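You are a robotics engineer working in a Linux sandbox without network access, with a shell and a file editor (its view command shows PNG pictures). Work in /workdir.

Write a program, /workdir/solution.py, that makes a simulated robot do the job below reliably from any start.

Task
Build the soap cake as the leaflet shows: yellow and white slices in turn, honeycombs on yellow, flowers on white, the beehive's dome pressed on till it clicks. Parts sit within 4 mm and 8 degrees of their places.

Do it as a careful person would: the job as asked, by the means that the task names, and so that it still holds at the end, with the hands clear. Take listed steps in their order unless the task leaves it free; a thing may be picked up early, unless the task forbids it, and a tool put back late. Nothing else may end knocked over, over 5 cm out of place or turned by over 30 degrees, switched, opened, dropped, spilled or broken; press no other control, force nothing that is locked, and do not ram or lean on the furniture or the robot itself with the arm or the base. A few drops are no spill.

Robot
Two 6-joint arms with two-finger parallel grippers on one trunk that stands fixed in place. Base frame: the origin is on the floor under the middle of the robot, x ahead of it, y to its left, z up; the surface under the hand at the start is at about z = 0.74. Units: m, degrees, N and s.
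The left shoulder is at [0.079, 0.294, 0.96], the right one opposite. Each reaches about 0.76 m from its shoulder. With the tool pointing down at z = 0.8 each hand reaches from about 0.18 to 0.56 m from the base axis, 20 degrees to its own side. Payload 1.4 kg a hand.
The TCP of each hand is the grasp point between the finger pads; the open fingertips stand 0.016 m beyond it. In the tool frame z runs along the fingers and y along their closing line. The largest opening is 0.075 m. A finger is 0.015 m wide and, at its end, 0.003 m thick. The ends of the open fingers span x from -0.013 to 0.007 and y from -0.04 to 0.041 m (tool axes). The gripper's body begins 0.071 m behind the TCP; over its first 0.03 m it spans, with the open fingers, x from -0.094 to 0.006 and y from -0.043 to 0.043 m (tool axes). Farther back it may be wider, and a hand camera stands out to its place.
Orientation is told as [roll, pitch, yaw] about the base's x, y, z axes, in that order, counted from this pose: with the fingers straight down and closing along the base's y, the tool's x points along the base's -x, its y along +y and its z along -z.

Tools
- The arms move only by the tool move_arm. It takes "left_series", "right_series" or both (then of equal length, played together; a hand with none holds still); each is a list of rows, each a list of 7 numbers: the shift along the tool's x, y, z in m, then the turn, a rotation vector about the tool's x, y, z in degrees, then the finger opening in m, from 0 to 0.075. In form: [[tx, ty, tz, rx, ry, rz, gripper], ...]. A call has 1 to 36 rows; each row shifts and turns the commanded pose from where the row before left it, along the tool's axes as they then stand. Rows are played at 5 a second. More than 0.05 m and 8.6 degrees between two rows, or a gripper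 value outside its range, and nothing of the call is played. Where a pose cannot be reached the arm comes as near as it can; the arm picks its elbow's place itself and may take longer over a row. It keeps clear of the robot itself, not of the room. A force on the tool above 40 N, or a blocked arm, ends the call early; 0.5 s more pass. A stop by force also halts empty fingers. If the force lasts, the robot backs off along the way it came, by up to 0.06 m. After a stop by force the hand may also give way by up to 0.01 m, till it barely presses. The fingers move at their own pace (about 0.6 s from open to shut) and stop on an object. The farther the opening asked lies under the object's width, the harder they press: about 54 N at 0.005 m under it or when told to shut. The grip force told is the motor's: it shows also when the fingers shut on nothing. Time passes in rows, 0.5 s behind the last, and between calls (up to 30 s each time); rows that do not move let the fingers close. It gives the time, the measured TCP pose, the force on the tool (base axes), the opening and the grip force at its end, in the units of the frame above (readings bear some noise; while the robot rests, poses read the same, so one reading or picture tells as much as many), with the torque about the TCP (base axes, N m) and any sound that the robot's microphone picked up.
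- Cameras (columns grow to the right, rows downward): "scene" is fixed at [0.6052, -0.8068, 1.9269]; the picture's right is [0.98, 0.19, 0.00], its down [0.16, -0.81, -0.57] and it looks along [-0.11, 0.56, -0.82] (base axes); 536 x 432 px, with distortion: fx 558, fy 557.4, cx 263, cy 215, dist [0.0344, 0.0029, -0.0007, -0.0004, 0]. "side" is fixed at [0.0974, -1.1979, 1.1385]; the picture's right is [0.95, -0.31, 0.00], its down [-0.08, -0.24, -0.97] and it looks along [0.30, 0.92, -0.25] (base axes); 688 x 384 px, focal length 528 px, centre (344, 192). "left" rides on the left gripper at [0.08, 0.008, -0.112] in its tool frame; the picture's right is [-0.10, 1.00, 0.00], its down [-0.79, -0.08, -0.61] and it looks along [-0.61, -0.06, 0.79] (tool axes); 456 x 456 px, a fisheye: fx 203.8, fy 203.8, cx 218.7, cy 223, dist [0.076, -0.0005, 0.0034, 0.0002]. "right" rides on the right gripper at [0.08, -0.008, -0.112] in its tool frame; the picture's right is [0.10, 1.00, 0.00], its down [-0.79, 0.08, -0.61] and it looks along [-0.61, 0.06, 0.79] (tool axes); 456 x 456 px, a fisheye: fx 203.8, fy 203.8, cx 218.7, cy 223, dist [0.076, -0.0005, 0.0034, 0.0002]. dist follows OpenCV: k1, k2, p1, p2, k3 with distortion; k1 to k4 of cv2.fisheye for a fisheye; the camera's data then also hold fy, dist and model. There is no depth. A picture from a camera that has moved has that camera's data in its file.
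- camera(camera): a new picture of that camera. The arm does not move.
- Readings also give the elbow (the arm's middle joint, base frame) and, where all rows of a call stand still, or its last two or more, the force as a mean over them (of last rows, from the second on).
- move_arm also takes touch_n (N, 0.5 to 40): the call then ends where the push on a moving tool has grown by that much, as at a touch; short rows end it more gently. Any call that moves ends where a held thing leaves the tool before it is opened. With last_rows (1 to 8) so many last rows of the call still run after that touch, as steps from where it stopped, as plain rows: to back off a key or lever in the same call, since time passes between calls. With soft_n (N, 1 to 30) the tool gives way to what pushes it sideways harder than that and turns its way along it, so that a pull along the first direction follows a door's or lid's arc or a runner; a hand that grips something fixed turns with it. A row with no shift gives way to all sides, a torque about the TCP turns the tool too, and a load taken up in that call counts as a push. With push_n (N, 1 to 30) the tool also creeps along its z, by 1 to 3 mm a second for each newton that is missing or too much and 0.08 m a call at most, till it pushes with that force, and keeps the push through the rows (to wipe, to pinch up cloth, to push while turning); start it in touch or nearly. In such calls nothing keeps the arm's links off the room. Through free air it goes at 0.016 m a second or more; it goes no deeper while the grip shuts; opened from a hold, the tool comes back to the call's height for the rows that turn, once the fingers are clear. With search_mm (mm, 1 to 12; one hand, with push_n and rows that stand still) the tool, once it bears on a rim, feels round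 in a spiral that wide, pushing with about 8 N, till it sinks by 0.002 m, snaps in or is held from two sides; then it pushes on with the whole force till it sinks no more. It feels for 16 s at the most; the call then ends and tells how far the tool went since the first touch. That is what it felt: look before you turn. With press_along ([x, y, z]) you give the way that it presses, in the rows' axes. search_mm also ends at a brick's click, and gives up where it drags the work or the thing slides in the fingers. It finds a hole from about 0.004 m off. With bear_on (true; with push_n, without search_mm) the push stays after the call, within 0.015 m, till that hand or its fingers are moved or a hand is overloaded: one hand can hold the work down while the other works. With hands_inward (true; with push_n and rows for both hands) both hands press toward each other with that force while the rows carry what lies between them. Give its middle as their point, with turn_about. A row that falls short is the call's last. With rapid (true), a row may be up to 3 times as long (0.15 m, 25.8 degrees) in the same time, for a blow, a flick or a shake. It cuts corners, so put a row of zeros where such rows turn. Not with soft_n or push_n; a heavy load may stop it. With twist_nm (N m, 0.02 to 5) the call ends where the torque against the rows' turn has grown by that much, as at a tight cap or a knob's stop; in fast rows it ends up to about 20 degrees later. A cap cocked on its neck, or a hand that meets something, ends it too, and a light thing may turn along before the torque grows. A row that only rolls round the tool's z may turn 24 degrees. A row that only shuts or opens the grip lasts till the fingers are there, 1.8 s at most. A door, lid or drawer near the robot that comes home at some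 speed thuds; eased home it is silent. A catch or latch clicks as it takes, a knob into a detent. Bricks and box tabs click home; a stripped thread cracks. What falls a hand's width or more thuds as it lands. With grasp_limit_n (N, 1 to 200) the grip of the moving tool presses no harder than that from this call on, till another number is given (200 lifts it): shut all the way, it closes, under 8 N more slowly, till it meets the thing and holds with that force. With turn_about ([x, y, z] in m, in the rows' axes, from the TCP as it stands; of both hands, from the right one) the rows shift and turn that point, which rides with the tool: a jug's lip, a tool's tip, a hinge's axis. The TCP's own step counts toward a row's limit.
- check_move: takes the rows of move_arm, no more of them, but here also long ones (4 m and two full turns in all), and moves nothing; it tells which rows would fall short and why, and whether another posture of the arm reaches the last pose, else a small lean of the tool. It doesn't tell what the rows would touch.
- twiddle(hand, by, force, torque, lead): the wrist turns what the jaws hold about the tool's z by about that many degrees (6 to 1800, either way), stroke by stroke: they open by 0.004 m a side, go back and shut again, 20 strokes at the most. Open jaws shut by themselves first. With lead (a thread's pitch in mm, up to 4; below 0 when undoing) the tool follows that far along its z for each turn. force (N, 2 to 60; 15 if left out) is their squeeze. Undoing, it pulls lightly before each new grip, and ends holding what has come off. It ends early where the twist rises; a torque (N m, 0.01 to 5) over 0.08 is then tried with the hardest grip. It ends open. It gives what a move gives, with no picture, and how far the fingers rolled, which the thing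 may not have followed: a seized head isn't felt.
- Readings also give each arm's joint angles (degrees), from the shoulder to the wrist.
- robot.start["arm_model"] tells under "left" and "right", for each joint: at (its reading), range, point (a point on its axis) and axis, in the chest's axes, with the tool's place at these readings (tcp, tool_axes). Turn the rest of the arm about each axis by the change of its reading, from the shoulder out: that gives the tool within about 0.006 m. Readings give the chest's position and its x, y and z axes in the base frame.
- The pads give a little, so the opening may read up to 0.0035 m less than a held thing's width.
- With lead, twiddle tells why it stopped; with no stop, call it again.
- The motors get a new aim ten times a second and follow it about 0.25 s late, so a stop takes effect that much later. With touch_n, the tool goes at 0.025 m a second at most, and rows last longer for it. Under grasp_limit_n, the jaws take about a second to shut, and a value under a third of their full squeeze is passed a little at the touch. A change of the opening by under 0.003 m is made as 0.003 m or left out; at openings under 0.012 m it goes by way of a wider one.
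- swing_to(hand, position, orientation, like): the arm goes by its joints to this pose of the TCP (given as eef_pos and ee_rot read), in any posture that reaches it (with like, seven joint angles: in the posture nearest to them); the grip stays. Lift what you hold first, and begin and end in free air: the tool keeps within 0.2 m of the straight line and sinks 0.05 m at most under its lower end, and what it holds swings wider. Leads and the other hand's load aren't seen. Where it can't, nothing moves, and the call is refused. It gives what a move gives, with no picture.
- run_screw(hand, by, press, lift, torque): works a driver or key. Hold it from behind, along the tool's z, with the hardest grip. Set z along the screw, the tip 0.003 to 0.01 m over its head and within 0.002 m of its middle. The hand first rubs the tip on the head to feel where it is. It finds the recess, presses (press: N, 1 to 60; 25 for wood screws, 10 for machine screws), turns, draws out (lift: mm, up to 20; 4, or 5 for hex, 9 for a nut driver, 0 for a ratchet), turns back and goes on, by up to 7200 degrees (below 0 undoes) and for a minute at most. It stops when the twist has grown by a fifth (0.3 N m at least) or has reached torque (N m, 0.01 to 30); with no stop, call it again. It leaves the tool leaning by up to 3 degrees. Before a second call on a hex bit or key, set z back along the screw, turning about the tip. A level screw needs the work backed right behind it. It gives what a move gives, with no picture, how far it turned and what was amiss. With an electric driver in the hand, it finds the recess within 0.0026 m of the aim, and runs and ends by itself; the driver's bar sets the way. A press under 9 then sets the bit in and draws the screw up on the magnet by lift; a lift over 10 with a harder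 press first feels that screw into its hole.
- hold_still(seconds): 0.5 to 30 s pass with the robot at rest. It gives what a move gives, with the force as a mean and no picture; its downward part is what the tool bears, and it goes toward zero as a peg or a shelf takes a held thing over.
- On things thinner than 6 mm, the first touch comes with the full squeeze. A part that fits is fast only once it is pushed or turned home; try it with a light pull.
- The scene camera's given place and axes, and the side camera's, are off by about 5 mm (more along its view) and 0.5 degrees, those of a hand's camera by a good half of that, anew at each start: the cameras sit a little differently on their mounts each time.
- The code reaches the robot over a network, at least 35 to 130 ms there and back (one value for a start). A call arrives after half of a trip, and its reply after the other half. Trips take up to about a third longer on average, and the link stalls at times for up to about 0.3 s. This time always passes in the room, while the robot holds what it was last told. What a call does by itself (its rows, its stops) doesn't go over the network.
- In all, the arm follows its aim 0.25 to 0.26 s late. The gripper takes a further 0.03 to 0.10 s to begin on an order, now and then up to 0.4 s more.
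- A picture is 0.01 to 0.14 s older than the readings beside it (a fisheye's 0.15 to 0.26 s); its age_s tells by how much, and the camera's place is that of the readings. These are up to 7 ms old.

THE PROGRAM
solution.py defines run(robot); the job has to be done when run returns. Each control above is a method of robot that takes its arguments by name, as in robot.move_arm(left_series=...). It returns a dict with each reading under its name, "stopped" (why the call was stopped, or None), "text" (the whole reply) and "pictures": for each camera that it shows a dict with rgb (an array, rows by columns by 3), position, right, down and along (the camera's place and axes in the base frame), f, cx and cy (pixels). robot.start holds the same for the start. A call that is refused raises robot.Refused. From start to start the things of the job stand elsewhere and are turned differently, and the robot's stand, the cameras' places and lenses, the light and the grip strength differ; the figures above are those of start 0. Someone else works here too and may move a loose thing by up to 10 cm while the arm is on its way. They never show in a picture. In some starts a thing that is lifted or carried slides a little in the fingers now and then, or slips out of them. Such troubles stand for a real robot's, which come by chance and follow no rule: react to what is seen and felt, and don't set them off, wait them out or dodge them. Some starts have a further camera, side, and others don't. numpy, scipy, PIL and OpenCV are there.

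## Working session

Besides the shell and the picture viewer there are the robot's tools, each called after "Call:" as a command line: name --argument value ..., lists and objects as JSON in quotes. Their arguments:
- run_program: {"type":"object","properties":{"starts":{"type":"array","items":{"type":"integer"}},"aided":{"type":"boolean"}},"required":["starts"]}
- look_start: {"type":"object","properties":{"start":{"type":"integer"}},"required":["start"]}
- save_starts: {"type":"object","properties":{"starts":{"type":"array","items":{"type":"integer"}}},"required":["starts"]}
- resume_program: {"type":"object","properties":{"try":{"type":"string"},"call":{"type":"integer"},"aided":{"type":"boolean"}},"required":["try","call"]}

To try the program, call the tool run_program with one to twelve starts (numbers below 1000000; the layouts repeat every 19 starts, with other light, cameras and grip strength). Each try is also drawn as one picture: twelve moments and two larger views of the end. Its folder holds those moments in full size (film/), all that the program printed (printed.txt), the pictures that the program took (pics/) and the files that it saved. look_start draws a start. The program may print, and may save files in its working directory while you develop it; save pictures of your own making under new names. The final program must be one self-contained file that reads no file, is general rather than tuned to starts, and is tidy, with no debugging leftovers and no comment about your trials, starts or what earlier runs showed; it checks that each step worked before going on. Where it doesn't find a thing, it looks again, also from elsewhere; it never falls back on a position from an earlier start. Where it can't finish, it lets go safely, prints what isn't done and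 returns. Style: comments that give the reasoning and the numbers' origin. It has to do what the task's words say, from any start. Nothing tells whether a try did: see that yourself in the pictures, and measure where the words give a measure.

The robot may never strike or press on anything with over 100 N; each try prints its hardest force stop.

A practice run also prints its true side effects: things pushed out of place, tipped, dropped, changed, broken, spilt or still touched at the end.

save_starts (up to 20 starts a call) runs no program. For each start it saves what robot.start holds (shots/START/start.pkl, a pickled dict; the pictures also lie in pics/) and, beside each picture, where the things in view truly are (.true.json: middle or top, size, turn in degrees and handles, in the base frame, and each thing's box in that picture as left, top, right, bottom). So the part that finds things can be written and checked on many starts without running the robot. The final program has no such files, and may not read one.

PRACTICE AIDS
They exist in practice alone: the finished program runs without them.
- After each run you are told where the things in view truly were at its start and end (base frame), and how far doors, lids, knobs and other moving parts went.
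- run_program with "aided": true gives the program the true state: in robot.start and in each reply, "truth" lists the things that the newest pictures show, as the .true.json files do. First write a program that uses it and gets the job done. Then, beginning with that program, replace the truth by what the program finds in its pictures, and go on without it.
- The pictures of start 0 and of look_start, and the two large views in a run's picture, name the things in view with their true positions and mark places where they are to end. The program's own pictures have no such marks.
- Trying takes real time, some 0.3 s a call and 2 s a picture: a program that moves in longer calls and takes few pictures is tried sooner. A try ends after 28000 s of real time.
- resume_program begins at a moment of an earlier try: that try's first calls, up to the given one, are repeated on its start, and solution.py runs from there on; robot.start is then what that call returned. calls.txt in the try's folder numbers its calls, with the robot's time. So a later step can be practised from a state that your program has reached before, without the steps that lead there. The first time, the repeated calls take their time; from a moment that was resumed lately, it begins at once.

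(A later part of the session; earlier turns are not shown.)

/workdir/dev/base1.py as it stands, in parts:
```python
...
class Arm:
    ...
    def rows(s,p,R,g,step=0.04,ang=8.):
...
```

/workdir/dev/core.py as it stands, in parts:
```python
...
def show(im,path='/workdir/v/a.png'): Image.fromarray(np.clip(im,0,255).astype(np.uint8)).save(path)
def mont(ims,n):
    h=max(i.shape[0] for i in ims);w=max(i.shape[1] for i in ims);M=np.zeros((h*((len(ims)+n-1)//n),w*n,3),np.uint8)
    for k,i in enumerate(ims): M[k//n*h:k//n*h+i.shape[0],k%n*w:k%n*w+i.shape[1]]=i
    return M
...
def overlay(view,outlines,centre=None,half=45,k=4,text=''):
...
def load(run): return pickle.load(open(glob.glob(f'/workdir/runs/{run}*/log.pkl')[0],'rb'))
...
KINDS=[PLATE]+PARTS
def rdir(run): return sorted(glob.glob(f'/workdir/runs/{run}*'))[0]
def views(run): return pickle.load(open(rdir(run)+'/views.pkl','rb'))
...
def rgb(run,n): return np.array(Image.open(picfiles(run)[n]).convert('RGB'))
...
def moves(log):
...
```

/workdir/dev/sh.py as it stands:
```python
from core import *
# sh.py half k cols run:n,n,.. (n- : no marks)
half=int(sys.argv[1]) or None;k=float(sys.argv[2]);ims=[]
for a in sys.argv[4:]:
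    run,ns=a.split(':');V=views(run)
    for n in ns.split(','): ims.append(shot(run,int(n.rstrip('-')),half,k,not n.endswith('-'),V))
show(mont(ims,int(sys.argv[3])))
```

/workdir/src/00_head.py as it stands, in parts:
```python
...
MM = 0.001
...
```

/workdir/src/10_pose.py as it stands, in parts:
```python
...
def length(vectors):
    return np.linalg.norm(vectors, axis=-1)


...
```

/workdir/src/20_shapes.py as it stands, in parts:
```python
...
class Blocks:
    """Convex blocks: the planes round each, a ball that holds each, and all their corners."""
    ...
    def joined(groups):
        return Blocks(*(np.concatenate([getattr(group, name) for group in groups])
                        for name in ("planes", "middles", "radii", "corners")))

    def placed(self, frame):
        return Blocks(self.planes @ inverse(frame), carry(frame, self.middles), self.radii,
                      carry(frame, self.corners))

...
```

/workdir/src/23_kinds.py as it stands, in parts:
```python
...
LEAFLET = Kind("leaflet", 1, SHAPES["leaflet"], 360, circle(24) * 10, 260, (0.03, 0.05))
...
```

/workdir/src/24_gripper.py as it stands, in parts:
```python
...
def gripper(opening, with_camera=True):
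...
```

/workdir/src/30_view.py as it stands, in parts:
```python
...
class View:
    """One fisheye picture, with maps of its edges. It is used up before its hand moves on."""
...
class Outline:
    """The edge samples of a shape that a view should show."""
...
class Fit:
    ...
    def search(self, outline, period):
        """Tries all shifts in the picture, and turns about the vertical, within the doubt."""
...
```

```bash
cd /workdir && for s in 3 12; do echo == $s; awk '/FETCH hive/{f=1} f' runs/013_start$s/trace.txt | head -62 | cut -c1-150; done
```

```text
== 3
353 FETCH hive base [748 303 740] lean 0 left w 53 floor 44 head -2 tilt 56 slack 20
357     z 125.4 miss [0.6 -1.0 -3.1] lead [0.4 -0.7 -2.1] F [-1 0 2]
358     z 114.4 miss [0.9 -0.6 -0.1] lead [1.0 -1.1 -2.2] F [0 -0 1]
360     z 62.2 miss [0.3 0.3 1.3] lead [1.3 -0.9 -1.3] F [-4 1 2]
361     z 58.2 miss [-0.1 0.5 -0.8] lead [1.2 -0.6 -1.8] F [-1 1 2]
362    fingers 0.0 -> 52.9, 52 N
364    held True moved [0.2 -1.0 -0.6 0.7 -0.7 0.6]
364  DELIVER spot [240 0 740] head -62 tilt 55 slack 34
366    held True moved [0.1 0.4 -0.1 0.0 0.3 0.1]
367     z 75.8 miss [-0.2 -5.5 2.6] lead [-0.2 -5.0 2.3] F [-0 -1 -1]
368     z 67.8 miss [-1.0 0.7 1.5] lead [-0.8 -4.6 3.2] F [1 -0 -0]
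369    held True moved [-0.3 0.1 0.0 0.1 0.2 -0.0]
370     z 61.9 miss [-1.0 0.8 -0.4] lead [-1.3 -4.2 3.0] F [0 1 1]
370    sink
371     z 58.9 miss [-0.3 1.4 -0.5] lead [-1.4 -3.8 3.0] F [-1 2 4]
372     z 58.9 miss [-0.2 1.8 -0.9] lead [-1.5 -3.2 3.0] F [-2 0 -1]
372    sunk True [-0.2 1.8 -0.9]
373    held True moved [-0.1 0.1 -0.0 0.0 0.1 -0.0]
374    fingers 61.0 -> 61.0, 0 N
376  PLACED [0.2 -1.1 0.5] yaw 0.0 lean 0.3 trust 4
376 FETCH hive base [240 -1 741] lean 0 left w 53 floor 44 head -16 tilt -8 slack 31
379     z 132.9 miss [0.6 -1.4 -1.7] lead [0.4 -1.0 -1.2] F [1 0 1]
380     z 121.9 miss [0.6 0.2 -0.7] lead [0.8 -0.8 -1.7] F [1 1 2]
382     z 69.8 miss [1.2 0.0 -0.0] lead [1.6 -0.8 -1.7] F [0 0 1]
383     z 65.8 miss [1.1 0.4 0.4] lead [2.4 -0.5 -1.4] F [0 1 1]
384    fingers 0.0 -> 52.7, 52 N
386    held True moved [-0.2 -1.2 -1.3 -0.6 0.9 -0.6]
386  DELIVER seat 8 [489 48 754] head 103 tilt -9 slack 22
388    held True moved [-0.0 -0.2 0.1 0.3 0.1 -0.0]
389     z 131.4 miss [2.4 -3.0 2.6] lead [2.2 -2.7 2.3] F [4 -2 -2]
390     z 120.4 miss [-1.9 -1.0 -1.3] lead [1.0 -3.3 1.6] F [-4 -0 -1]
391     z 92.7 miss [0.6 4.2 -5.5] lead [1.3 -0.8 -1.7] F [0 1 1]
392    held False moved [-0.0 0.0 -0.0 0.0 0.0 -0.0]
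393     z 86.6 miss [0.8 5.1 -3.0] lead [1.8 1.7 -3.2] F [-1 -0 4]
394     z 101.6 miss [0.6 3.6 5.5] lead [1.8 1.7 -3.2] F [-3 -2 -3]
395     z 92.6 miss [0.5 4.4 -1.3] lead [2.1 4.4 -4.0] F [-1 -2 1]
396    held False moved [-0.0 0.0 -0.0 0.0 0.0 -0.0]
397     z 86.6 miss [0.2 4.7 -3.6] lead [2.2 6.7 -5.8] F [-2 -2 2]
398     z 101.6 miss [-0.2 3.7 7.6] lead [2.2 6.7 -5.8] F [-0 -2 -2]
399     z 92.6 miss [0.2 2.8 3.0] lead [2.3 8.4 -4.0] F [5 -4 3]
400    held False moved [-0.0 0.0 -0.0 0.0 0.0 -0.0]
401     z 86.6 miss [0.4 3.8 -2.8] lead [2.5 10.3 -5.4] F [3 -4 6]
402     z 101.6 miss [0.7 2.0 8.4] lead [2.5 10.3 -5.4] F [2 -3 -4]
403     z 92.6 miss [0.9 1.5 2.6] lead [3.0 11.2 -3.9] F [2 -4 -1]
404    held False moved [-0.0 0.0 -0.0 0.0 0.0 -0.0]
405     z 86.6 miss [0.5 1.6 -2.6] lead [3.3 12.0 -5.2] F [4 -3 4]
406     z 101.6 miss [-0.1 -1.4 8.0] lead [3.3 12.0 -5.2] F [-0 -3 -3]
407     z 92.6 miss [-0.2 -1.4 -0.2] lead [3.2 11.2 -5.3] F [-7 0 0]
408    held True moved [0.3 -1.6 -0.0 -1.1 -0.2 -0.9]
409     z 85.8 miss [-1.1 -1.8 -3.0] lead [2.6 10.3 -6.8] F [-2 -1 3]
410     z 100.8 miss [-1.4 -2.2 8.3] lead [2.6 10.3 -6.8] F [-1 -2 -3]
411     z 91.8 miss [-0.7 -2.3 3.3] lead [2.2 8.9 -4.8] F [4 -3 5]
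412    held True moved [0.0 -0.1 0.0 -0.0 -0.0 -0.1]
413     z 85.7 miss [-0.5 -1.0 -2.6] lead [2.0 8.4 -6.1] F [4 -1 9]
413    sink
414     z 77.7 miss [0.4 0.2 -9.6] lead [2.1 8.5 -6.1] F [-2 3 14]
415     z 74.7 miss [1.2 1.5 -12.0] lead [2.1 8.5 -6.1] F [-3 5 18]
415    sunk False [1.2 1.5 -14.3]
415 SETBACK the hive base did not go down
416  DELIVER seat 8 [489 48 754] head 103 tilt -11 slack 23
418    held True moved [0.0 -0.1 -0.1 -0.1 -0.1 -0.0]
419     z 130.4 miss [1.1 -2.5 -0.2] lead [1.0 -2.3 -0.2] F [3 -1 -1]
== 12
302 FETCH hive base [619 245 747] lean 1 left w 53 floor 44 head 3 tilt 24 slack 18
305     z 135.2 miss [1.9 0.4 1.5] lead [1.3 0.3 1.0] F [5 -1 -0]
306     z 124.2 miss [-0.2 -0.1 -1.9] lead [1.2 0.2 -0.3] F [5 0 0]
308     z 73.0 miss [-1.3 -2.0 -5.5] lead [0.3 -1.2 -4.2] F [0 0 2]
309     z 69.0 miss [1.1 -2.0 1.4] lead [1.1 -2.6 -3.2] F [-4 1 0]
310    fingers 0.0 -> 53.1, 57 N
312    held True moved [0.7 -0.6 -0.0 -2.1 -0.4 0.5]
312  DELIVER seat 8 [484 52 754] head 0 tilt 23 slack 50
314    held True moved [-0.3 -0.2 -0.3 -0.0 -0.0 0.2]
315     z 132.5 miss [1.8 -2.8 -3.3] lead [1.7 -2.5 -2.9] F [-2 1 -1]
316     z 121.5 miss [-0.3 -0.5 0.6] lead [1.5 -2.8 -2.6] F [-4 2 -1]
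317     z 93.8 miss [0.1 -0.2 -1.1] lead [1.6 -2.9 -3.2] F [-0 1 1]
318    held True moved [-0.2 -0.1 -0.1 0.1 0.1 -0.1]
319     z 87.8 miss [-0.5 -0.7 -0.0] lead [1.3 -3.3 -3.2] F [-2 1 -1]
319    sink
320     z 79.8 miss [1.9 -0.6 0.2] lead [1.9 -3.4 -3.2] F [-0 0 1]
321     z 74.5 miss [1.9 -0.7 -0.8] lead [2.4 -3.6 -3.2] F [-1 1 5]
321    sunk True [1.9 -0.7 -0.8]
322    held True moved [-0.1 0.0 -0.2 0.1 0.0 -0.0]
323    fingers 61.0 -> 61.1, 0 N
325  PLACED [-2.0 1.1 1.9] yaw 0.0 lean 0.0 trust 4
325 FETCH hive base [482 54 756] lean 0 left w 53 floor 44 head 91 tilt -0 slack 22
327 SETBACK the hive base is not seen where it was
328    fingers 75.0 -> 74.9, 0 N
329 FETCH hive base [482 54 756] lean 0 left w 53 floor 44 head 91 tilt -0 slack 22
332     z 145.4 miss [-0.5 -1.5 12.6] lead [-0.4 -1.0 4.2] F [-1 1 -2]
333     z 134.4 miss [-0.3 1.7 6.3] lead [-0.6 0.2 8.4] F [4 -1 1]
335     z 82.2 miss [-0.5 0.7 -1.4] lead [-0.9 0.6 7.4] F [-4 2 0]
336     z 78.2 miss [-0.1 0.3 0.2] lead [-1.0 0.8 7.6] F [-0 0 1]
337    fingers 0.0 -> 52.8, 57 N
339    held True moved [-0.5 0.0 1.0 0.5 0.8 -0.2]
339  DELIVER seat 8 [484 52 754] head 91 tilt 0 slack 22
341    held True moved [-0.0 0.3 0.0 0.6 0.1 0.2]
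342     z 131.5 miss [-1.2 -1.5 9.0] lead [-1.1 -1.4 5.4] F [1 -0 0]
343     z 120.5 miss [-0.6 -1.1 4.4] lead [-1.4 -2.1 8.0] F [1 -1 -1]
344     z 92.8 miss [0.0 -0.7 2.5] lead [-1.4 -2.5 9.5] F [-0 -1 -1]
345    held True moved [-0.0 0.3 0.2 -0.1 0.0 -0.0]
346     z 86.8 miss [-0.4 1.6 -1.0] lead [-1.6 -1.7 9.0] F [1 0 0]
347     z 101.8 miss [0.2 1.3 7.0] lead [-1.6 -1.7 9.0] F [-1 0 -2]
348     z 92.8 miss [-0.3 1.3 -0.1] lead [-1.8 -0.9 9.0] F [1 -1 -0]
349    held True moved [-0.1 0.1 0.2 0.1 0.1 0.0]
350     z 86.8 miss [1.2 0.7 4.6] lead [-1.2 -0.5 11.3] F [4 -2 -2]
351     z 101.8 miss [0.6 0.5 5.6] lead [-1.2 -0.5 11.3] F [1 -0 -3]
352     z 92.8 miss [1.1 0.1 -0.4] lead [-0.5 -0.5 11.0] F [4 -2 -2]
353    held True moved [0.1 0.2 -0.0 0.1 -0.1 0.1]
354     z 86.9 miss [0.2 0.3 -0.6] lead [-0.4 -0.3 10.8] F [2 -1 -0]
354    sink
355     z 78.9 miss [0.2 0.7 -2.7] lead [-0.3 -0.1 10.8] F [-1 -0 1]
356     z 75.9 miss [0.3 0.6 -2.5] lead [-0.3 -0.1 10.8] F [-2 0 0]
357     z 73.6 miss [0.9 1.5 -3.3] lead [-0.1 0.4 10.8] F [-5 2 3]
358     z 70.6 miss [1.0 1.3 -5.9] lead [-0.1 0.4 10.8] F [-5 2 5]
358    sunk True [1.0 1.3 -2.9]
359    held True moved [0.0 -0.1 0.1 -0.3 -0.0 -0.1]
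360    fingers 61.0 -> 60.7, 0 N
362  PLACED [-0.8 -2.3 4.1] yaw -0.0 lean 0.1 trust 4
362 FETCH hive base [484 50 758] lean 0 left w 53 floor 44 head 90 tilt -0 slack 20
365     z 144.8 miss [-2.7 -0.4 8.6] lead [-1.9 -0.2 4.2] F [1 -2 2]
366     z 133.8 miss [0.0 -1.5 10.5] lead [-1.9 -1.3 8.4] F [5 -2 1]
368     z 81.4 miss [-0.6 1.2 -1.5] lead [-2.3 -0.5 7.4] F [-0 1 2]
369     z 77.4 miss [-1.0 1.3 -1.3] lead [-3.0 0.4 6.5] F [-1 1 2]
370    fingers 0.0 -> 52.8, 57 N
372    held True moved [-1.4 -1.6 0.0 -0.6 1.6 1.1]
```

View /workdir/runs/013_start12/film.png

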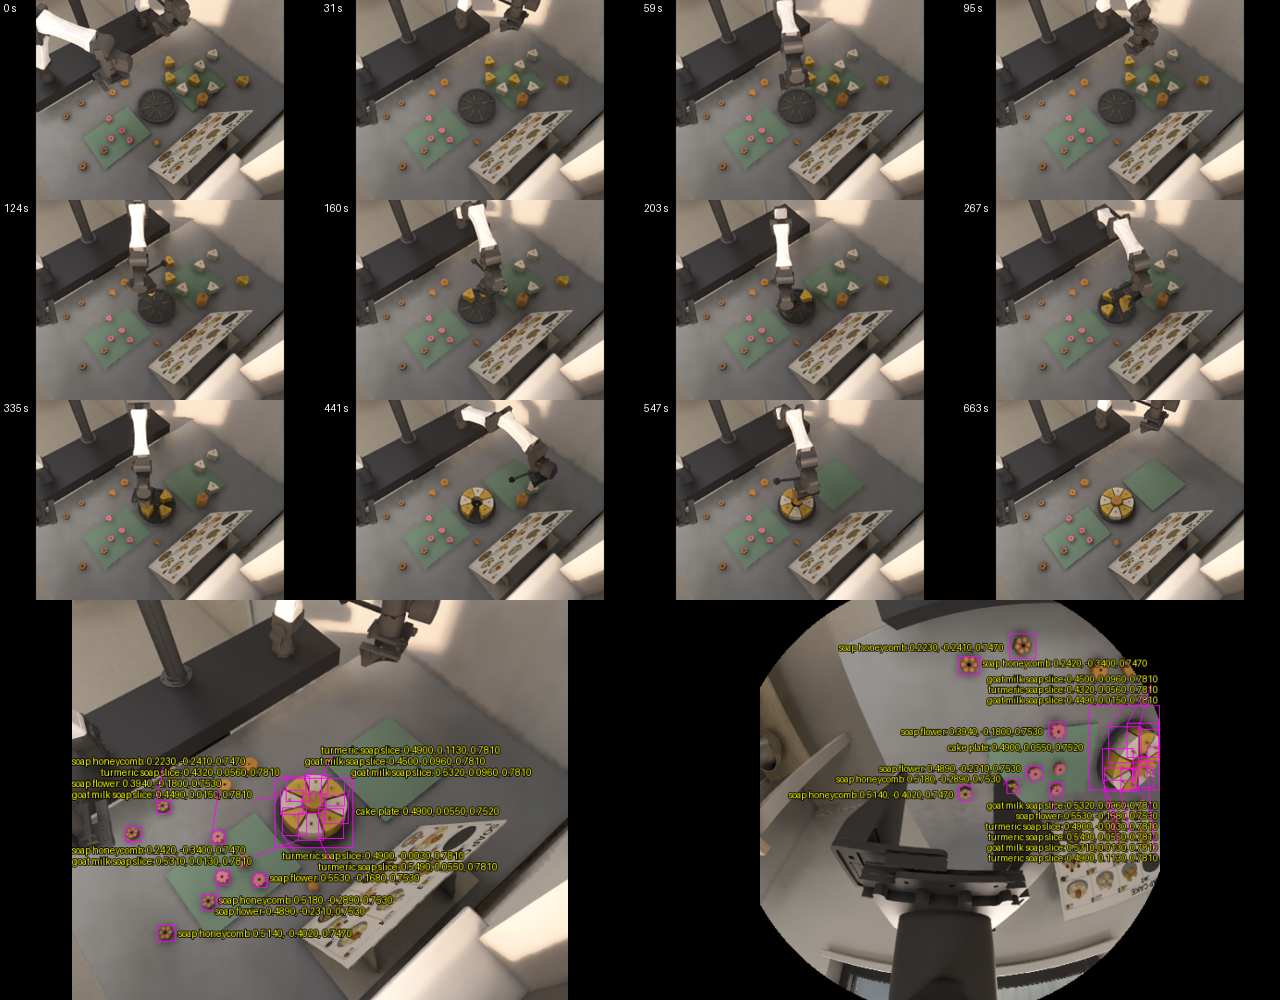

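```bash
cd /workdir/dev && python sh.py 110 2 3 013_start3:364-,388-,392-,412- 013_start12:304-,307-,312-,318-,325- && echo ok
```

```text
ok
```

View /workdir/v/a.png

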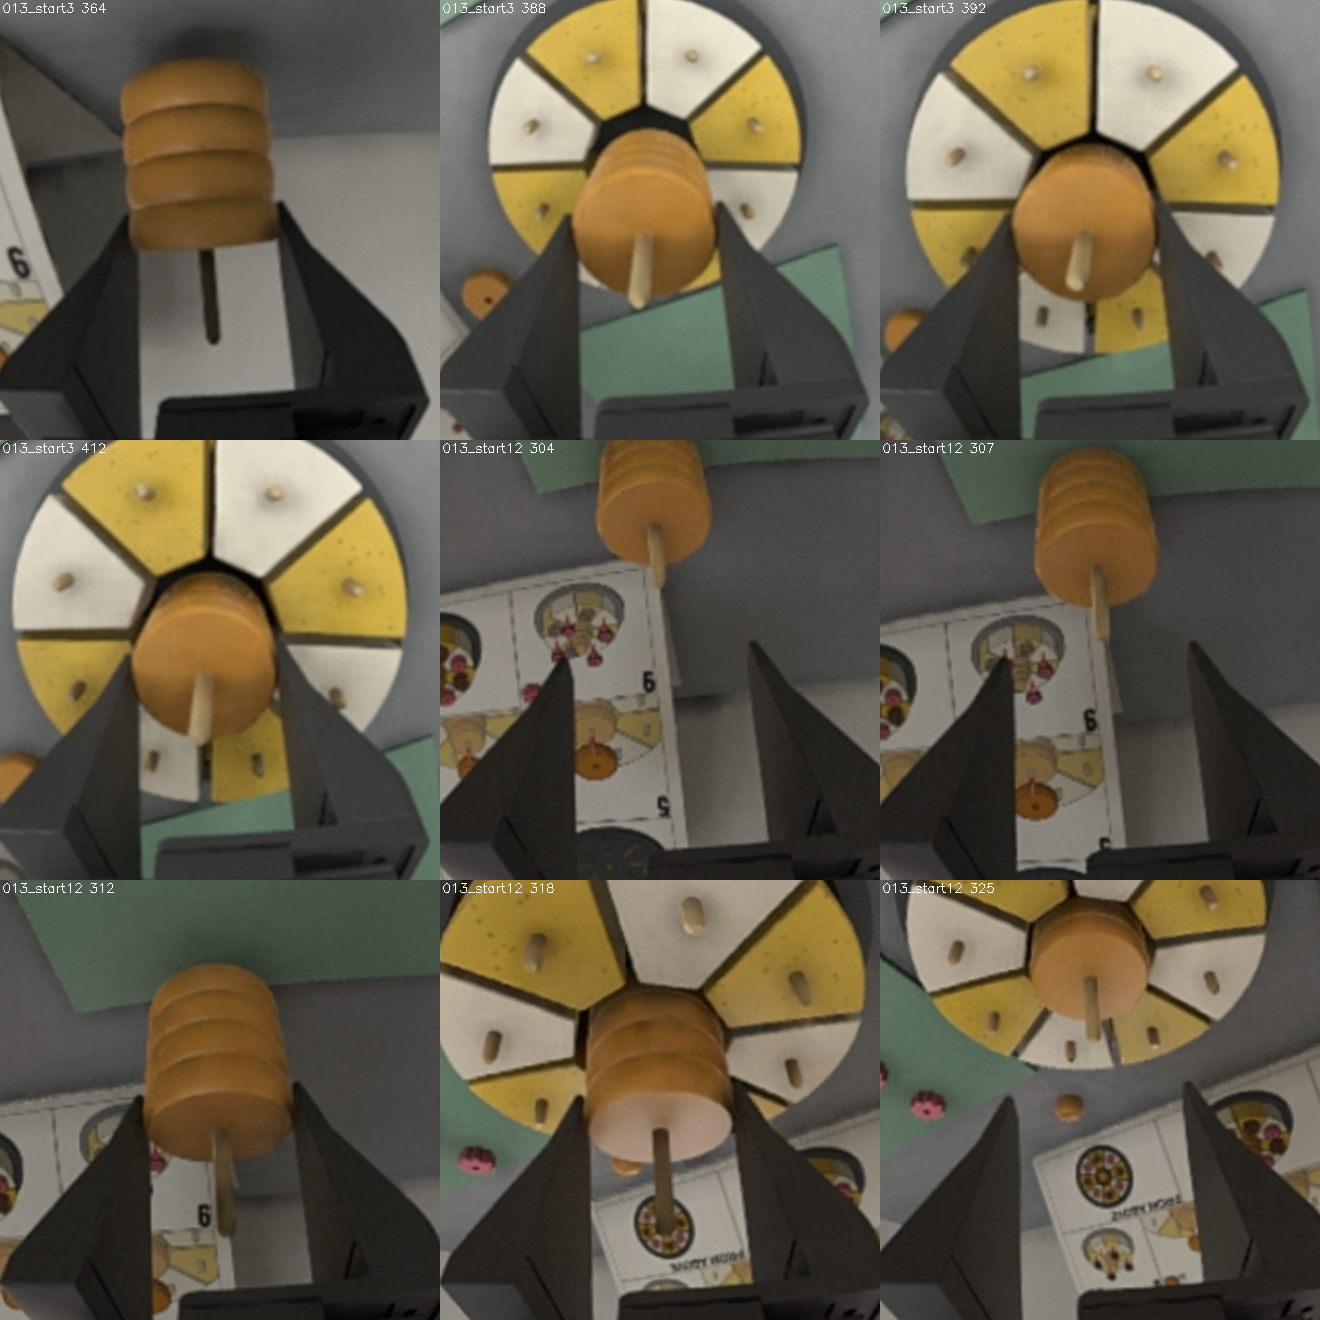

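```bash
cd /workdir/dev && cat >> core.py <<'EOF'
KBY={k.name:k for k in KINDS+[LEAFLET]}
class FH:
    def __init__(s,c): s.camera=c;s.grey=np.zeros(2,np.float32)
@functools.lru_cache(None)
def cload(run): return load(run)
@functools.lru_cache(None)
def cviews(run): return views(run)
def vw(run,n):
    V=cviews(run)[n];p=dict(cload(run)[n][2]['pictures'][V['side']]);p['rgb']=rgb(run,n);v=View(p,FH(V['cam']));v.info=V;v.n=n;v.run=run
    v.width=[r for _,_,r in cload(run)[:n+1] if V['side']+'_width' in r][-1][V['side']+'_width'];return v
def screens_of(v,but=None):
    return Blocks.joined([KBY[t[0]].shape.blocks.placed(t[1]) for t in v.info['things'] if t is not but]+[gripper(round(v.width/MM),False).blocks.placed(v.info['tool'])])
def believed(run,n,half=80,k=3,centre=(222,205),kinds=None):
    v=vw(run,n);O=[]
    for t in v.info['things']:
        if t[0]=='leaflet' or kinds and t[0] not in kinds or length(t[1][:3,3]-v.eye)>.35: continue
        try: O.append(Outline(v,KBY[t[0]].shape,t[1],screens_of(v,t)).pixels)
        except Exception: pass
    return overlay(v,[np.vstack(O)[::1]],centre,half,k,'%s %d'%(run,n))
EOF
python -c "
from core import *
show(mont([believed('013_start3',n,70,3,(218,195)) for n in (386,388,392,404,408,412)],3))"
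```

```text
(no output)
```

View /workdir/v/a.png

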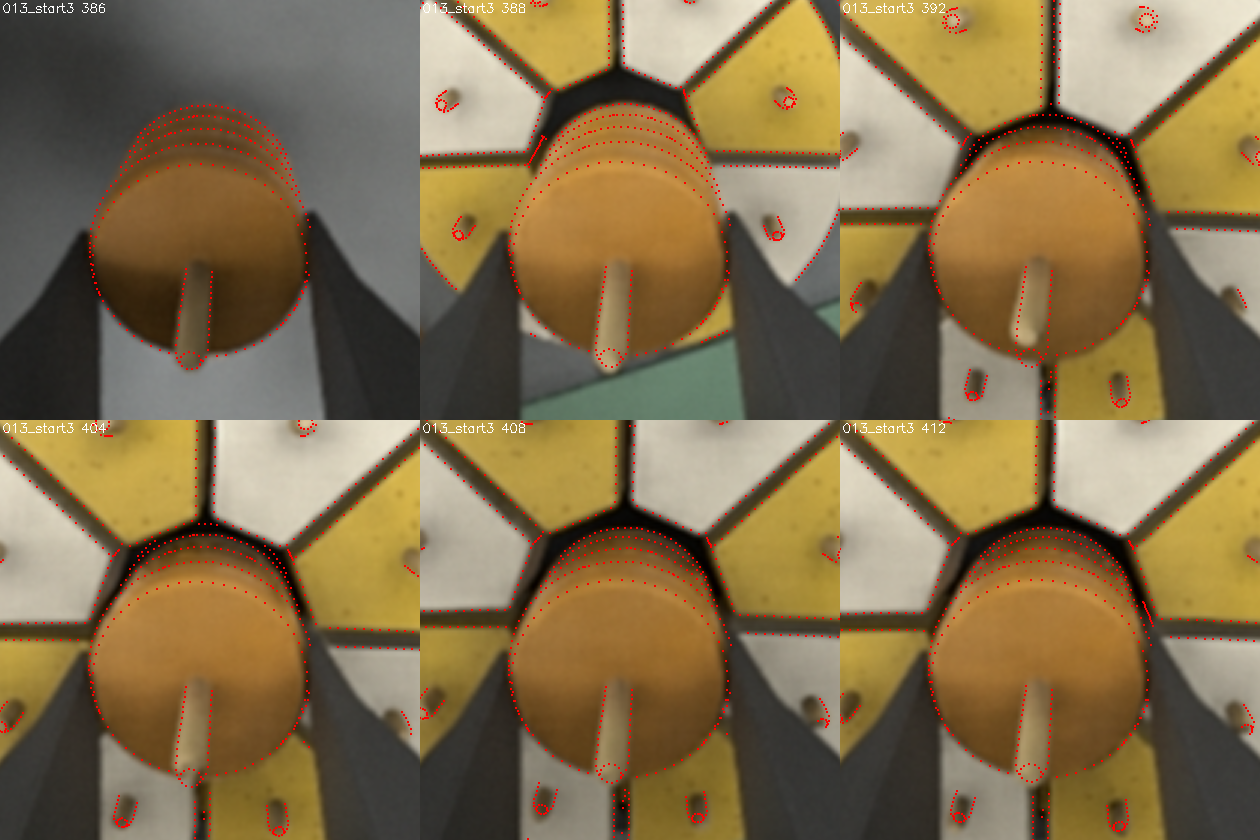

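```bash
cd /workdir/dev && cat j1.py; python -c "
from core import *
L=load('013_start3')
for n,s,c,r,kw,rep in moves(L):
    if 384<=n<=397 or 100<=n<=125: print(n,s[0],len(kw.get(s+'_series',[])),c.round(1),(c-r).round(2),rep[s+'_wrist_torque'])
"
```

```text
from core import *
log=load(sys.argv[1]);S=log[0][2];chest=pose(S["chest position"],squared(S["chest axes"]))
B={s:inverse(chest@pose([*S['arm_model'][s]['point'][0][:2],0])) for s in('left','right')};cmd={};D={'left':[],'right':[]}
for n,(name,kw,r) in enumerate(log):
    if name=='swing_to': cmd[kw['hand']]=pose(kw['position'],Rotation.from_euler('xyz',kw['orientation'],degrees=True).as_matrix()@DOWN)
    for s in B:
        for row in kw.get(s+'_series',[]): cmd[s]=cmd[s]@pose(row[:3],turn(np.array(row[3:6])*DEG))
        if n>4: D[s].append(np.r_[r['time_s'],(backward(B[s]@told(r,s))-backward(B[s]@cmd[s]))/DEG])
im=np.full((800,1500,3),255,np.uint8);C=[(0,0,0),(255,0,0),(0,160,0),(0,0,255),(200,0,200),(0,200,200)]
for k,s in enumerate(D):
    d=np.array(D[s]);x=(d[:,0]-d[0,0])/np.ptp(d[:,0])*1480+10
    for y in np.arange(-1,1.1,.5): cv2.line(im,(0,int(200+400*k-y*170)),(1500,int(200+400*k-y*170)),(210,210,210))
    for j in range(6):
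        P=np.c_[x,200+400*k-d[:,1+j]*170].astype(np.int32);cv2.polylines(im,[P],False,C[j])
        for p in P: cv2.circle(im,tuple(p),2,C[j],-1)
show(im,'/workdir/v/b.png')
for s in D:
    d=np.array(D[s]);q0=backward(B[s]@cmd[s]);T,p,a=forward(q0);J=joint_twists(p,a,T[:3,3]+T[:3,2]*.015)[3:]
    J=turn(-UP*q0[0])@J;E=d[:,1:]*DEG@J.T/MM
    print(s,'mm/deg',(J*DEG/MM).round(1).tolist());print(E[3:72:12].T);print(E[72:87].T.round(1))
101 l 4 [-37.5  54.1 -23.5 -29.9   0.9  51.8] [ 0.07  0.42 -0.28 -0.19  0.04 -0.02] [0.02, 0.03, -0.03]
102 l 6 [-37.6  54.8 -22.8 -31.3   0.9  51.8] [ 0.04  0.21  0.1  -0.41  0.04 -0.02] [0.07, 0.05, -0.02]
103 l 3 [-37.6  54.8 -22.8 -31.3   0.9  51.8] [ 0.03  0.17  0.17 -0.45  0.04 -0.03] [-0.01, 0.03, -0.02]
105 l 4 [-37.6  54.8 -22.8 -31.3   0.9  51.8] [-0.    0.25  0.01 -0.36  0.04 -0.06] [0.06, 0.02, 0.0]
106 l 6 [-37.5  51.1 -29.3 -21.    0.9  51.9] [-0.09 -0.02 -0.99  0.77 -0.05  0.01] [0.0, -0.03, 0.01]
108 l 6 [-38.4  52.2 -32.3 -17.8  -2.1  51.3] [ 0.04  0.7  -0.86  0.78 -0.26 -0.62] [-0.02, -0.01, 0.0]
110 l 6 [-38.5  52.9 -30.  -20.8  -2.2  51.2] [-0.04  0.59 -0.44 -0.01 -0.38 -0.51] [0.04, 0.04, 0.0]
111 l 5 [-38.5  53.8 -28.6 -23.1  -2.2  51.2] [-0.14  0.4  -0.11 -0.22 -0.38 -0.52] [-0.02, 0.07, -0.01]
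113 l 7 [-38.5  55.9 -25.2 -28.5  -2.2  51.1] [ 0.01  0.41  0.01 -0.3  -0.37 -0.52] [0.05, 0.05, -0.04]
114 l 3 [-38.5  56.1 -24.6 -29.5  -2.2  51.1] [ 0.01  0.48 -0.18 -0.24 -0.37 -0.48] [0.0, 0.05, -0.04]
115 l 4 [-38.5  56.1 -24.6 -29.5  -2.2  51.1] [ 0.02  0.17  0.26 -0.58 -0.14 -0.15] [-0.06, -0.09, -0.08]
116 l 6 [-38.5  53.8 -27.9 -23.7  -2.1  51.3] [-0.04 -0.24 -0.56  0.63 -0.12 -0.04] [-0.02, -0.02, 0.03]
118 l 8 [-38.2  50.7 -31.7 -17.9  -1.3  51.6] [ 0.13 -0.09 -0.61  0.8   0.35  0.2 ] [0.03, -0.02, 0.02]
120 l 5 [-38.2  51.3 -30.2 -19.8  -1.4  51.7] [ 0.11  0.33 -0.73  0.41  0.22  0.22] [0.03, 0.03, 0.02]
121 l 4 [-38.2  52.  -29.4 -21.5  -1.4  51.7] [ 0.12  0.52 -0.59  0.18  0.19  0.21] [0.06, 0.0, 0.0]
122 l 7 [-38.2  54.2 -24.9 -28.   -1.4  51.6] [ 0.11  0.66 -0.55  0.02  0.2   0.21] [0.02, -0.02, 0.01]
124 l 4 [-38.2  54.9 -24.4 -29.1  -1.4  51.7] [ 0.1   0.61 -0.59  0.4   0.26  0.36] [0.07, -0.02, 0.01]
125 l 5 [-38.1  53.6 -25.4 -26.8  -1.4  51.8] [ 0.04 -0.12 -0.92  1.07  0.22  0.39] [0.0, -0.05, -0.01]
384 l 4 [-60.9  42.7  -1.9 -33.   -1.1  12.8] [ 0.15  0.39 -0.63  0.04 -0.28 -0.25] [0.06, 0.04, -0.02]
385 l 6 [-61.   39.5  -3.8 -27.8  -0.8  13.2] [ 0.18 -0.66 -0.11  0.95 -0.06  0.07] [0.0, 0.0, -0.03]
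387 l 30 [-21.2  53.5 -39.1 -14.8   9.3 -95.7] [ 0.17 -0.05  0.18 -0.56  0.98 -0.41] [0.04, 0.02, -0.01]
389 l 5 [-20.9  53.6 -36.6 -17.5   9.6 -95.8] [ 0.18 -0.09 -0.33 -0.19  0.96 -0.39] [0.03, 0.03, -0.02]
390 l 5 [-21.1  54.8 -36.8 -18.6   9.6 -96. ] [ 0.12  0.01  0.08 -0.27  0.94 -0.52] [0.01, 0.01, -0.04]
391 l 6 [-21.4  55.6 -31.8 -24.4   9.6 -96.2] [ 0.    0.42 -0.17 -0.34 -0.66 -0.51] [-0.07, 0.06, 0.03]
393 l 4 [-21.1  55.9 -30.2 -26.2   9.5 -95.9] [ 0.06  0.64 -0.45  0.09 -0.75 -0.13] [0.02, 0.01, -0.04]
394 l 5 [-20.6  55.1 -31.7 -23.8   9.6 -95.6] [ 0.2  -0.05 -0.51  0.64 -0.95  0.08] [-0.06, 0.01, 0.03]
395 l 4 [-20.6  55.5 -30.6 -25.3   9.6 -95.5] [ 0.29  0.09  0.35 -0.37 -1.14  0.13] [-0.08, 0.08, -0.01]
397 l 4 [-20.2  55.8 -29.4 -26.7   9.4 -95.2] [ 0.25  0.21  0.51 -0.56 -1.97  0.28] [-0.03, 0.09, 0.07]
```

```bash
cd /workdir && awk '/FETCH hive/{f=1} f' runs/013_start2/trace.txt | head -48 | cut -c1-120; cd dev; python -c "
from core import *
L=load('013_start2')
import re
T=open(rdir('013_start2')+'/trace.txt').read();n0=int(re.findall(r'(\d+)  DELIVER seat 8',T)[0])
for n,s,c,r,kw,rep in moves(L):
    if n0<=n<=n0+12: print(n,s[0],len(kw.get(s+'_series',[])),c.round(1),(c-r).round(2),rep[s+'_wrist_torque'])
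"
```

```text
341 FETCH hive base [641 74 743] lean 7 left w 53 floor 44 head -9 tilt 41 slack 24
345     z 129.8 miss [-1.1 -6.4 0.7] lead [-0.8 -4.2 0.5] F [2 -0 2]
346     z 118.8 miss [-0.7 -2.9 1.4] lead [-1.3 -6.2 1.4] F [-6 2 0]
348     z 66.6 miss [-1.6 0.1 -2.5] lead [-2.4 -6.1 -0.3] F [-2 2 2]
349     z 62.6 miss [-0.6 0.1 0.5] lead [-2.8 -6.1 -0.0] F [1 0 2]
350    fingers 0.0 -> 52.8, 50 N
352    held True moved [0.4 -0.3 -0.3 -1.7 -0.5 -1.7]
352  DELIVER spot [240 40 740] head -66 tilt 48 slack 39
354    held True moved [-0.0 -0.3 0.2 -0.1 0.1 0.0]
355     z 73.6 miss [-6.9 -7.3 3.1] lead [-5.4 -5.4 2.8] F [-3 0 -1]
356     z 65.6 miss [-0.7 -0.9 1.4] lead [-5.8 -5.9 3.7] F [1 -0 -1]
357    held True moved [-0.1 -0.1 0.2 -0.0 0.2 0.0]
358     z 59.6 miss [-0.1 -1.0 -0.0] lead [-5.9 -6.5 3.7] F [1 2 1]
358    sink
359     z 56.6 miss [0.8 0.7 -0.2] lead [-5.6 -6.3 3.7] F [-1 2 2]
360     z 56.6 miss [0.8 0.7 -0.2] lead [-5.4 -6.1 3.7] F [-1 2 3]
360    sunk True [0.8 0.7 -0.2]
361    held True moved [0.2 -0.0 -0.4 -0.1 0.1 0.1]
362    fingers 61.0 -> 60.9, 0 N
364  PLACED [-0.8 -0.9 0.7] yaw -0.0 lean 0.8 trust 4
364 FETCH hive base [239 39 741] lean 1 right w 53 floor 44 head -91 tilt -8 slack 32
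368     z 133.7 miss [-0.0 0.9 -2.1] lead [-0.0 0.6 -1.4] F [0 0 1]
369     z 122.7 miss [-0.4 -0.2 0.1] lead [-0.3 0.5 -1.4] F [0 -1 1]
370 SETBACK the hive base lies otherwise than planned
371    fingers 75.0 -> 75.0, 0 N
372 FETCH hive base [238 38 747] lean 1 right w 53 floor 44 head -91 tilt -7 slack 32
375     z 133.8 miss [1.1 0.5 -2.9] lead [0.8 0.3 -2.0] F [1 0 2]
376     z 122.8 miss [0.1 -0.6 -1.4] lead [0.9 -0.1 -3.0] F [0 -0 1]
378     z 70.7 miss [-0.0 0.1 -0.8] lead [0.9 -0.0 -3.5] F [-1 -1 1]
379     z 66.7 miss [-0.4 -0.4 0.5] lead [0.6 -0.3 -3.2] F [-0 -1 1]
380    fingers 0.0 -> 52.8, 50 N
382    held True moved [-0.8 -1.9 -0.1 -0.6 0.3 0.1]
382  DELIVER seat 8 [488 -39 754] head 105 tilt -10 slack 26
384    held True moved [0.2 -1.0 0.2 0.2 -0.1 0.3]
385     z 132.2 miss [2.5 -1.5 -2.1] lead [2.3 -1.4 -1.9] F [-1 0 0]
386     z 121.2 miss [-1.0 4.1 -1.6] lead [1.6 1.1 -2.8] F [2 3 5]
387     z 93.5 miss [-14.6 11.5 -10.8] lead [-2.0 4.7 -6.4] F [2 -4 7]
388    held False moved [-0.0 0.0 -0.0 0.0 0.0 0.0]
389     z 87.5 miss [-19.6 17.7 -11.0] lead [-5.0 7.7 -9.4] F [5 -6 8]
390     z 102.5 miss [-15.7 12.9 -0.9] lead [-5.0 7.7 -9.4] F [3 -6 2]
391     z 93.5 miss [-16.0 13.2 -8.7] lead [-8.6 11.3 -13.0] F [3 -7 7]
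392    held False moved [-0.0 0.0 -0.0 0.0 0.0 -0.0]
393     z 87.5 miss [-19.5 15.3 -8.6] lead [-11.6 14.3 -16.0] F [7 -8 7]
394     z 102.5 miss [-16.4 12.7 0.7] lead [-11.6 14.3 -16.0] F [6 -7 5]
395     z 93.5 miss [-16.5 12.9 -4.4] lead [-15.2 17.9 -18.6] F [9 -5 8]
396    held False moved [-0.0 0.0 -0.0 0.0 0.0 -0.0]
397     z 87.5 miss [-14.0 12.9 -5.1] lead [-18.2 20.9 -21.2] F [6 -9 8]
398     z 102.5 miss [-10.0 9.8 4.6] lead [-18.2 20.9 -21.2] F [9 -4 5]
383 r 33 [ 38.8  53.1 -38.4 -15.7   9.2 -91.9] [-0.04  0.14  0.07 -0.59  0.86 -0.43] [0.02, 0.08, -0.02]
385 r 5 [ 39.   53.5 -36.4 -17.9  10.5 -91.7] [ 0.14  0.08  0.6  -0.81  1.3  -0.11] [0.04, 0.07, -0.04]
386 r 5 [ 38.9  54.1 -34.5 -20.4  10.5 -92. ] [ 0.04  0.37 -0.02 -0.72 -0.4  -0.15] [-0.02, 0.2, -0.03]
387 r 6 [ 39.1  55.9 -31.2 -25.4  10.5 -91.7] [ 0.37  1.04 -0.3   0.14 -4.16  0.54] [0.07, 0.14, 0.02]
389 r 5 [ 39.7  56.4 -29.9 -27.2  10.2 -91. ] [ 0.69  0.84  0.11 -0.02 -6.29  0.9 ] [0.0, 0.16, 0.03]
390 r 5 [ 40.4  55.6 -31.1 -25.1  10.2 -90.5] [ 0.69  0.2   0.    0.61 -6.27  0.8 ] [-0.13, -0.09, 0.05]
391 r 4 [ 40.4  56.1 -30.2 -26.6  10.2 -90.5] [ 0.71  0.39  0.95 -0.73 -6.37  0.78] [0.01, 0.13, 0.05]
393 r 5 [ 40.9  56.8 -29.  -28.3  10.1 -89.8] [ 0.88  0.94 -0.11  0.45 -8.47  1.12] [0.0, 0.11, 0.09]
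394 r 5 [ 41.4  55.9 -30.  -26.2  10.2 -89.3] [ 0.83  0.19  0.07  0.69 -8.64  1.15] [-0.08, -0.03, 0.14]
```

```bash
cd /workdir/dev && python -c "
from core import *
show(mont([believed('013_start2',n,100,2,(218,195)) for n in (382,384,388,392,396)]+[cv2.resize(rgb('013_start2',388),(400,400))],3))"; ls ../runs/013_start2/film
```

```text
00_0s.png
01_43s.png
02_72s.png
03_115s.png
04_148s.png
05_208s.png
06_264s.png
07_369s.png
08_456s.png
09_631s.png
10_737s.png
11_842s.png
```

View /workdir/v/a.png

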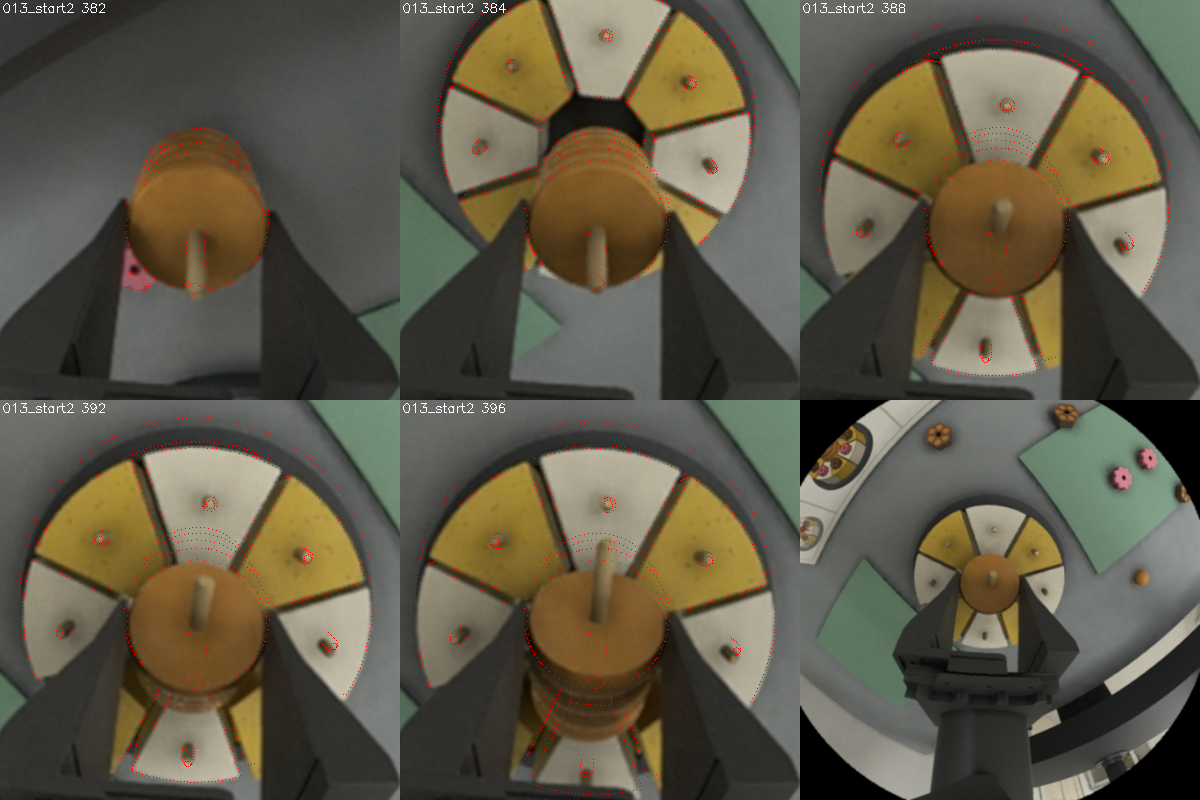

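```bash
cd /workdir
python - <<'EOF'
import re,glob,numpy as np
for f in sorted(glob.glob('runs/01[23]*/trace.txt')):
    last=None;rows=[]
    for l in open(f):
        if 'FETCH' in l: kind=l.split()[2];first=True
        m=re.search(r'held (\w+) moved \[(.*)\]',l)
        if m and kind!='hive':
            v=np.array(m[2].split(),float)
            if m[1]=='False' or abs(v[:3]).max()>2.5 or abs(v[3:]).max()>1.8: print(f[5:16],first,l.strip())
            rows.append(np.r_[first,v]);first=False
    R=np.array(rows);print('first',R[R[:,0]==1,1:].std(0).round(2),R[R[:,0]==1,1:].mean(0).round(2),'later',R[R[:,0]==0,1:].std(0).round(2))
EOF
grep -h "SETBACK" runs/01[23]*/trace.txt | cut -c1-140 | head -30
```

```text
327 SETBACK the hive base is not seen where it was
415 SETBACK the hive base is not seen where it was
419 SETBACK the hive base is not seen where it was
131 SETBACK the left arm stopped: stopped in row 6 (left hand): the held thing left the tool; the commanded pose is now the measured one
302 SETBACK the right arm stopped: stopped in row 6 (right hand): the held thing left the tool; the commanded pose is now the measured one
370 SETBACK the hive base lies otherwise than planned
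409 SETBACK the hive base did not go down
437 SETBACK the hive base did not go down
469 SETBACK the hive base did not go down
503 SETBACK the hive base did not go down
    _wrap(Builder,'recover',before=lambda b,*a:(_S.clear(),_t('SETBACK',__import__('sys').exc_info()[1]),_K.append(1),len(_K)>_MAXK and 1/0)
298 SETBACK the left arm stopped: stopped in row 6 (left hand): the held thing left the tool; the commanded pose is now the measured one
415 SETBACK the hive base did not go down
453 SETBACK the hive base did not go down
490 SETBACK the hive base did not go down
518 SETBACK the hive base did not go down
557 SETBACK the hive base did not go down
596 SETBACK the hive base did not go down
    _wrap(Builder,'recover',before=lambda b,*a:(_S.clear(),_t('SETBACK',__import__('sys').exc_info()[1]),_K.append(1),len(_K)>_MAXK and 1/0)Traceback (most recent call last):
  File "<stdin>", line 11, in <module>
IndexError: too many indices for array: array is 1-dimensional, but 2 were indexed
```

```bash
cd /workdir/dev && cat > f12.py <<'EOF'
from core import *
# list close standing views per kind
import collections
C=collections.defaultdict(list)
for run in sys.argv[1:]:
    V=cviews(run)
    for n,v in V.items():
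        for t in v['things']:
            d=length(t[1][:3,3]-v['cam'][:3,3])
            if t[4] and not t[3] and d<.3: C[t[0]].append((round(d,3),run,n))
for k in C: print(k,len(C[k]),sorted(C[k])[:8])
EOF
python f12.py 012_start2 013_start2 013_start3 013_start12
```

```text
white slice 569 [(np.float64(0.108), '013_start2', 149), (np.float64(0.12), '013_start2', 144), (np.float64(0.139), '013_start12', 299), (np.float64(0.14), '013_start2', 266), (np.float64(0.144), '013_start12', 282), (np.float64(0.145), '013_start2', 243), (np.float64(0.146), '013_start12', 322), (np.float64(0.147), '013_start12', 286)]
yellow slice 717 [(np.float64(0.136), '013_start12', 299), (np.float64(0.137), '013_start12', 138), (np.float64(0.139), '013_start2', 266), (np.float64(0.14), '013_start2', 243), (np.float64(0.141), '013_start3', 204), (np.float64(0.142), '013_start12', 116), (np.float64(0.142), '013_start12', 134), (np.float64(0.142), '013_start12', 282)]
flower 110 [(np.float64(0.159), '013_start2', 288), (np.float64(0.168), '013_start2', 284), (np.float64(0.182), '013_start2', 281), (np.float64(0.191), '013_start2', 291), (np.float64(0.196), '013_start2', 361), (np.float64(0.199), '013_start2', 158), (np.float64(0.199), '013_start2', 328), (np.float64(0.2), '013_start2', 216)]
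plate 131 [(np.float64(0.181), '013_start2', 70), (np.float64(0.181), '013_start3', 200), (np.float64(0.182), '013_start3', 177), (np.float64(0.183), '013_start12', 116), (np.float64(0.183), '013_start2', 266), (np.float64(0.185), '013_start2', 93), (np.float64(0.187), '013_start12', 70), (np.float64(0.187), '013_start12', 205)]
hive base 62 [(np.float64(0.163), '013_start12', 267), (np.float64(0.175), '013_start12', 272), (np.float64(0.185), '013_start3', 359), (np.float64(0.186), '013_start12', 264), (np.float64(0.191), '013_start2', 126), (np.float64(0.195), '013_start12', 183), (np.float64(0.195), '013_start2', 149), (np.float64(0.195), '013_start2', 347)]
honeycomb 104 [(np.float64(0.156), '013_start3', 340), (np.float64(0.159), '013_start3', 335), (np.float64(0.181), '013_start3', 332), (np.float64(0.195), '013_start3', 285), (np.float64(0.205), '013_start3', 281), (np.float64(0.207), '013_start3', 373), (np.float64(0.208), '013_start3', 273), (np.float64(0.208), '013_start3', 277)]
dome 82 [(np.float64(0.202), '013_start3', 177), (np.float64(0.203), '013_start3', 285), (np.float64(0.212), '013_start12', 170), (np.float64(0.213), '013_start3', 281), (np.float64(0.214), '013_start3', 173), (np.float64(0.214), '013_start3', 273), (np.float64(0.215), '013_start3', 277), (np.float64(0.216), '013_start12', 157)]
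big ring 33 [(np.float64(0.12), '013_start12', 138), (np.float64(0.124), '013_start12', 134), (np.float64(0.138), '013_start12', 131), (np.float64(0.143), '013_start12', 141), (np.float64(0.201), '013_start12', 151), (np.float64(0.21), '013_start12', 146), (np.float64(0.237), '013_start12', 208), (np.float64(0.238), '013_start12', 143)]
small ring 16 [(np.float64(0.185), '013_start12', 151), (np.float64(0.191), '013_start12', 138), (np.float64(0.195), '013_start12', 134), (np.float64(0.195), '013_start12', 146), (np.float64(0.205), '013_start12', 131), (np.float64(0.206), '013_start12', 141), (np.float64(0.225), '013_start12', 143), (np.float64(0.238), '013_start3', 43)]
```

```bash
cd /workdir/dev && python -c "
from core import *
def z(run,n,kind,half,k,m=True):
    v=vw(run,n);t=min((t for t in v.info['things'] if t[0]==kind),key=lambda t:length(t[1][:3,3]-v.eye));o=Outline(v,KBY[kind].shape,t[1],screens_of(v,t))
    return overlay(v,[o.pixels[::2]] if m else [],(o.pixels.min(0)+o.pixels.max(0))/2,half,k,'%s %d'%(run,n))
show(mont([z('013_start3',364,'hive base',50,4,False),z('013_start3',364,'hive base',50,4),z('013_start12',138,'big ring',50,4,False),z('013_start12',138,'big ring',50,4),z('013_start2',288,'flower',25,8,False),z('013_start3',340,'honeycomb',25,8,False),z('013_start3',177,'dome',20,10,False),z('013_start3',177,'dome',20,10),z('013_start12',151,'small ring',25,8)],3))"
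```

```text
(no output)
```

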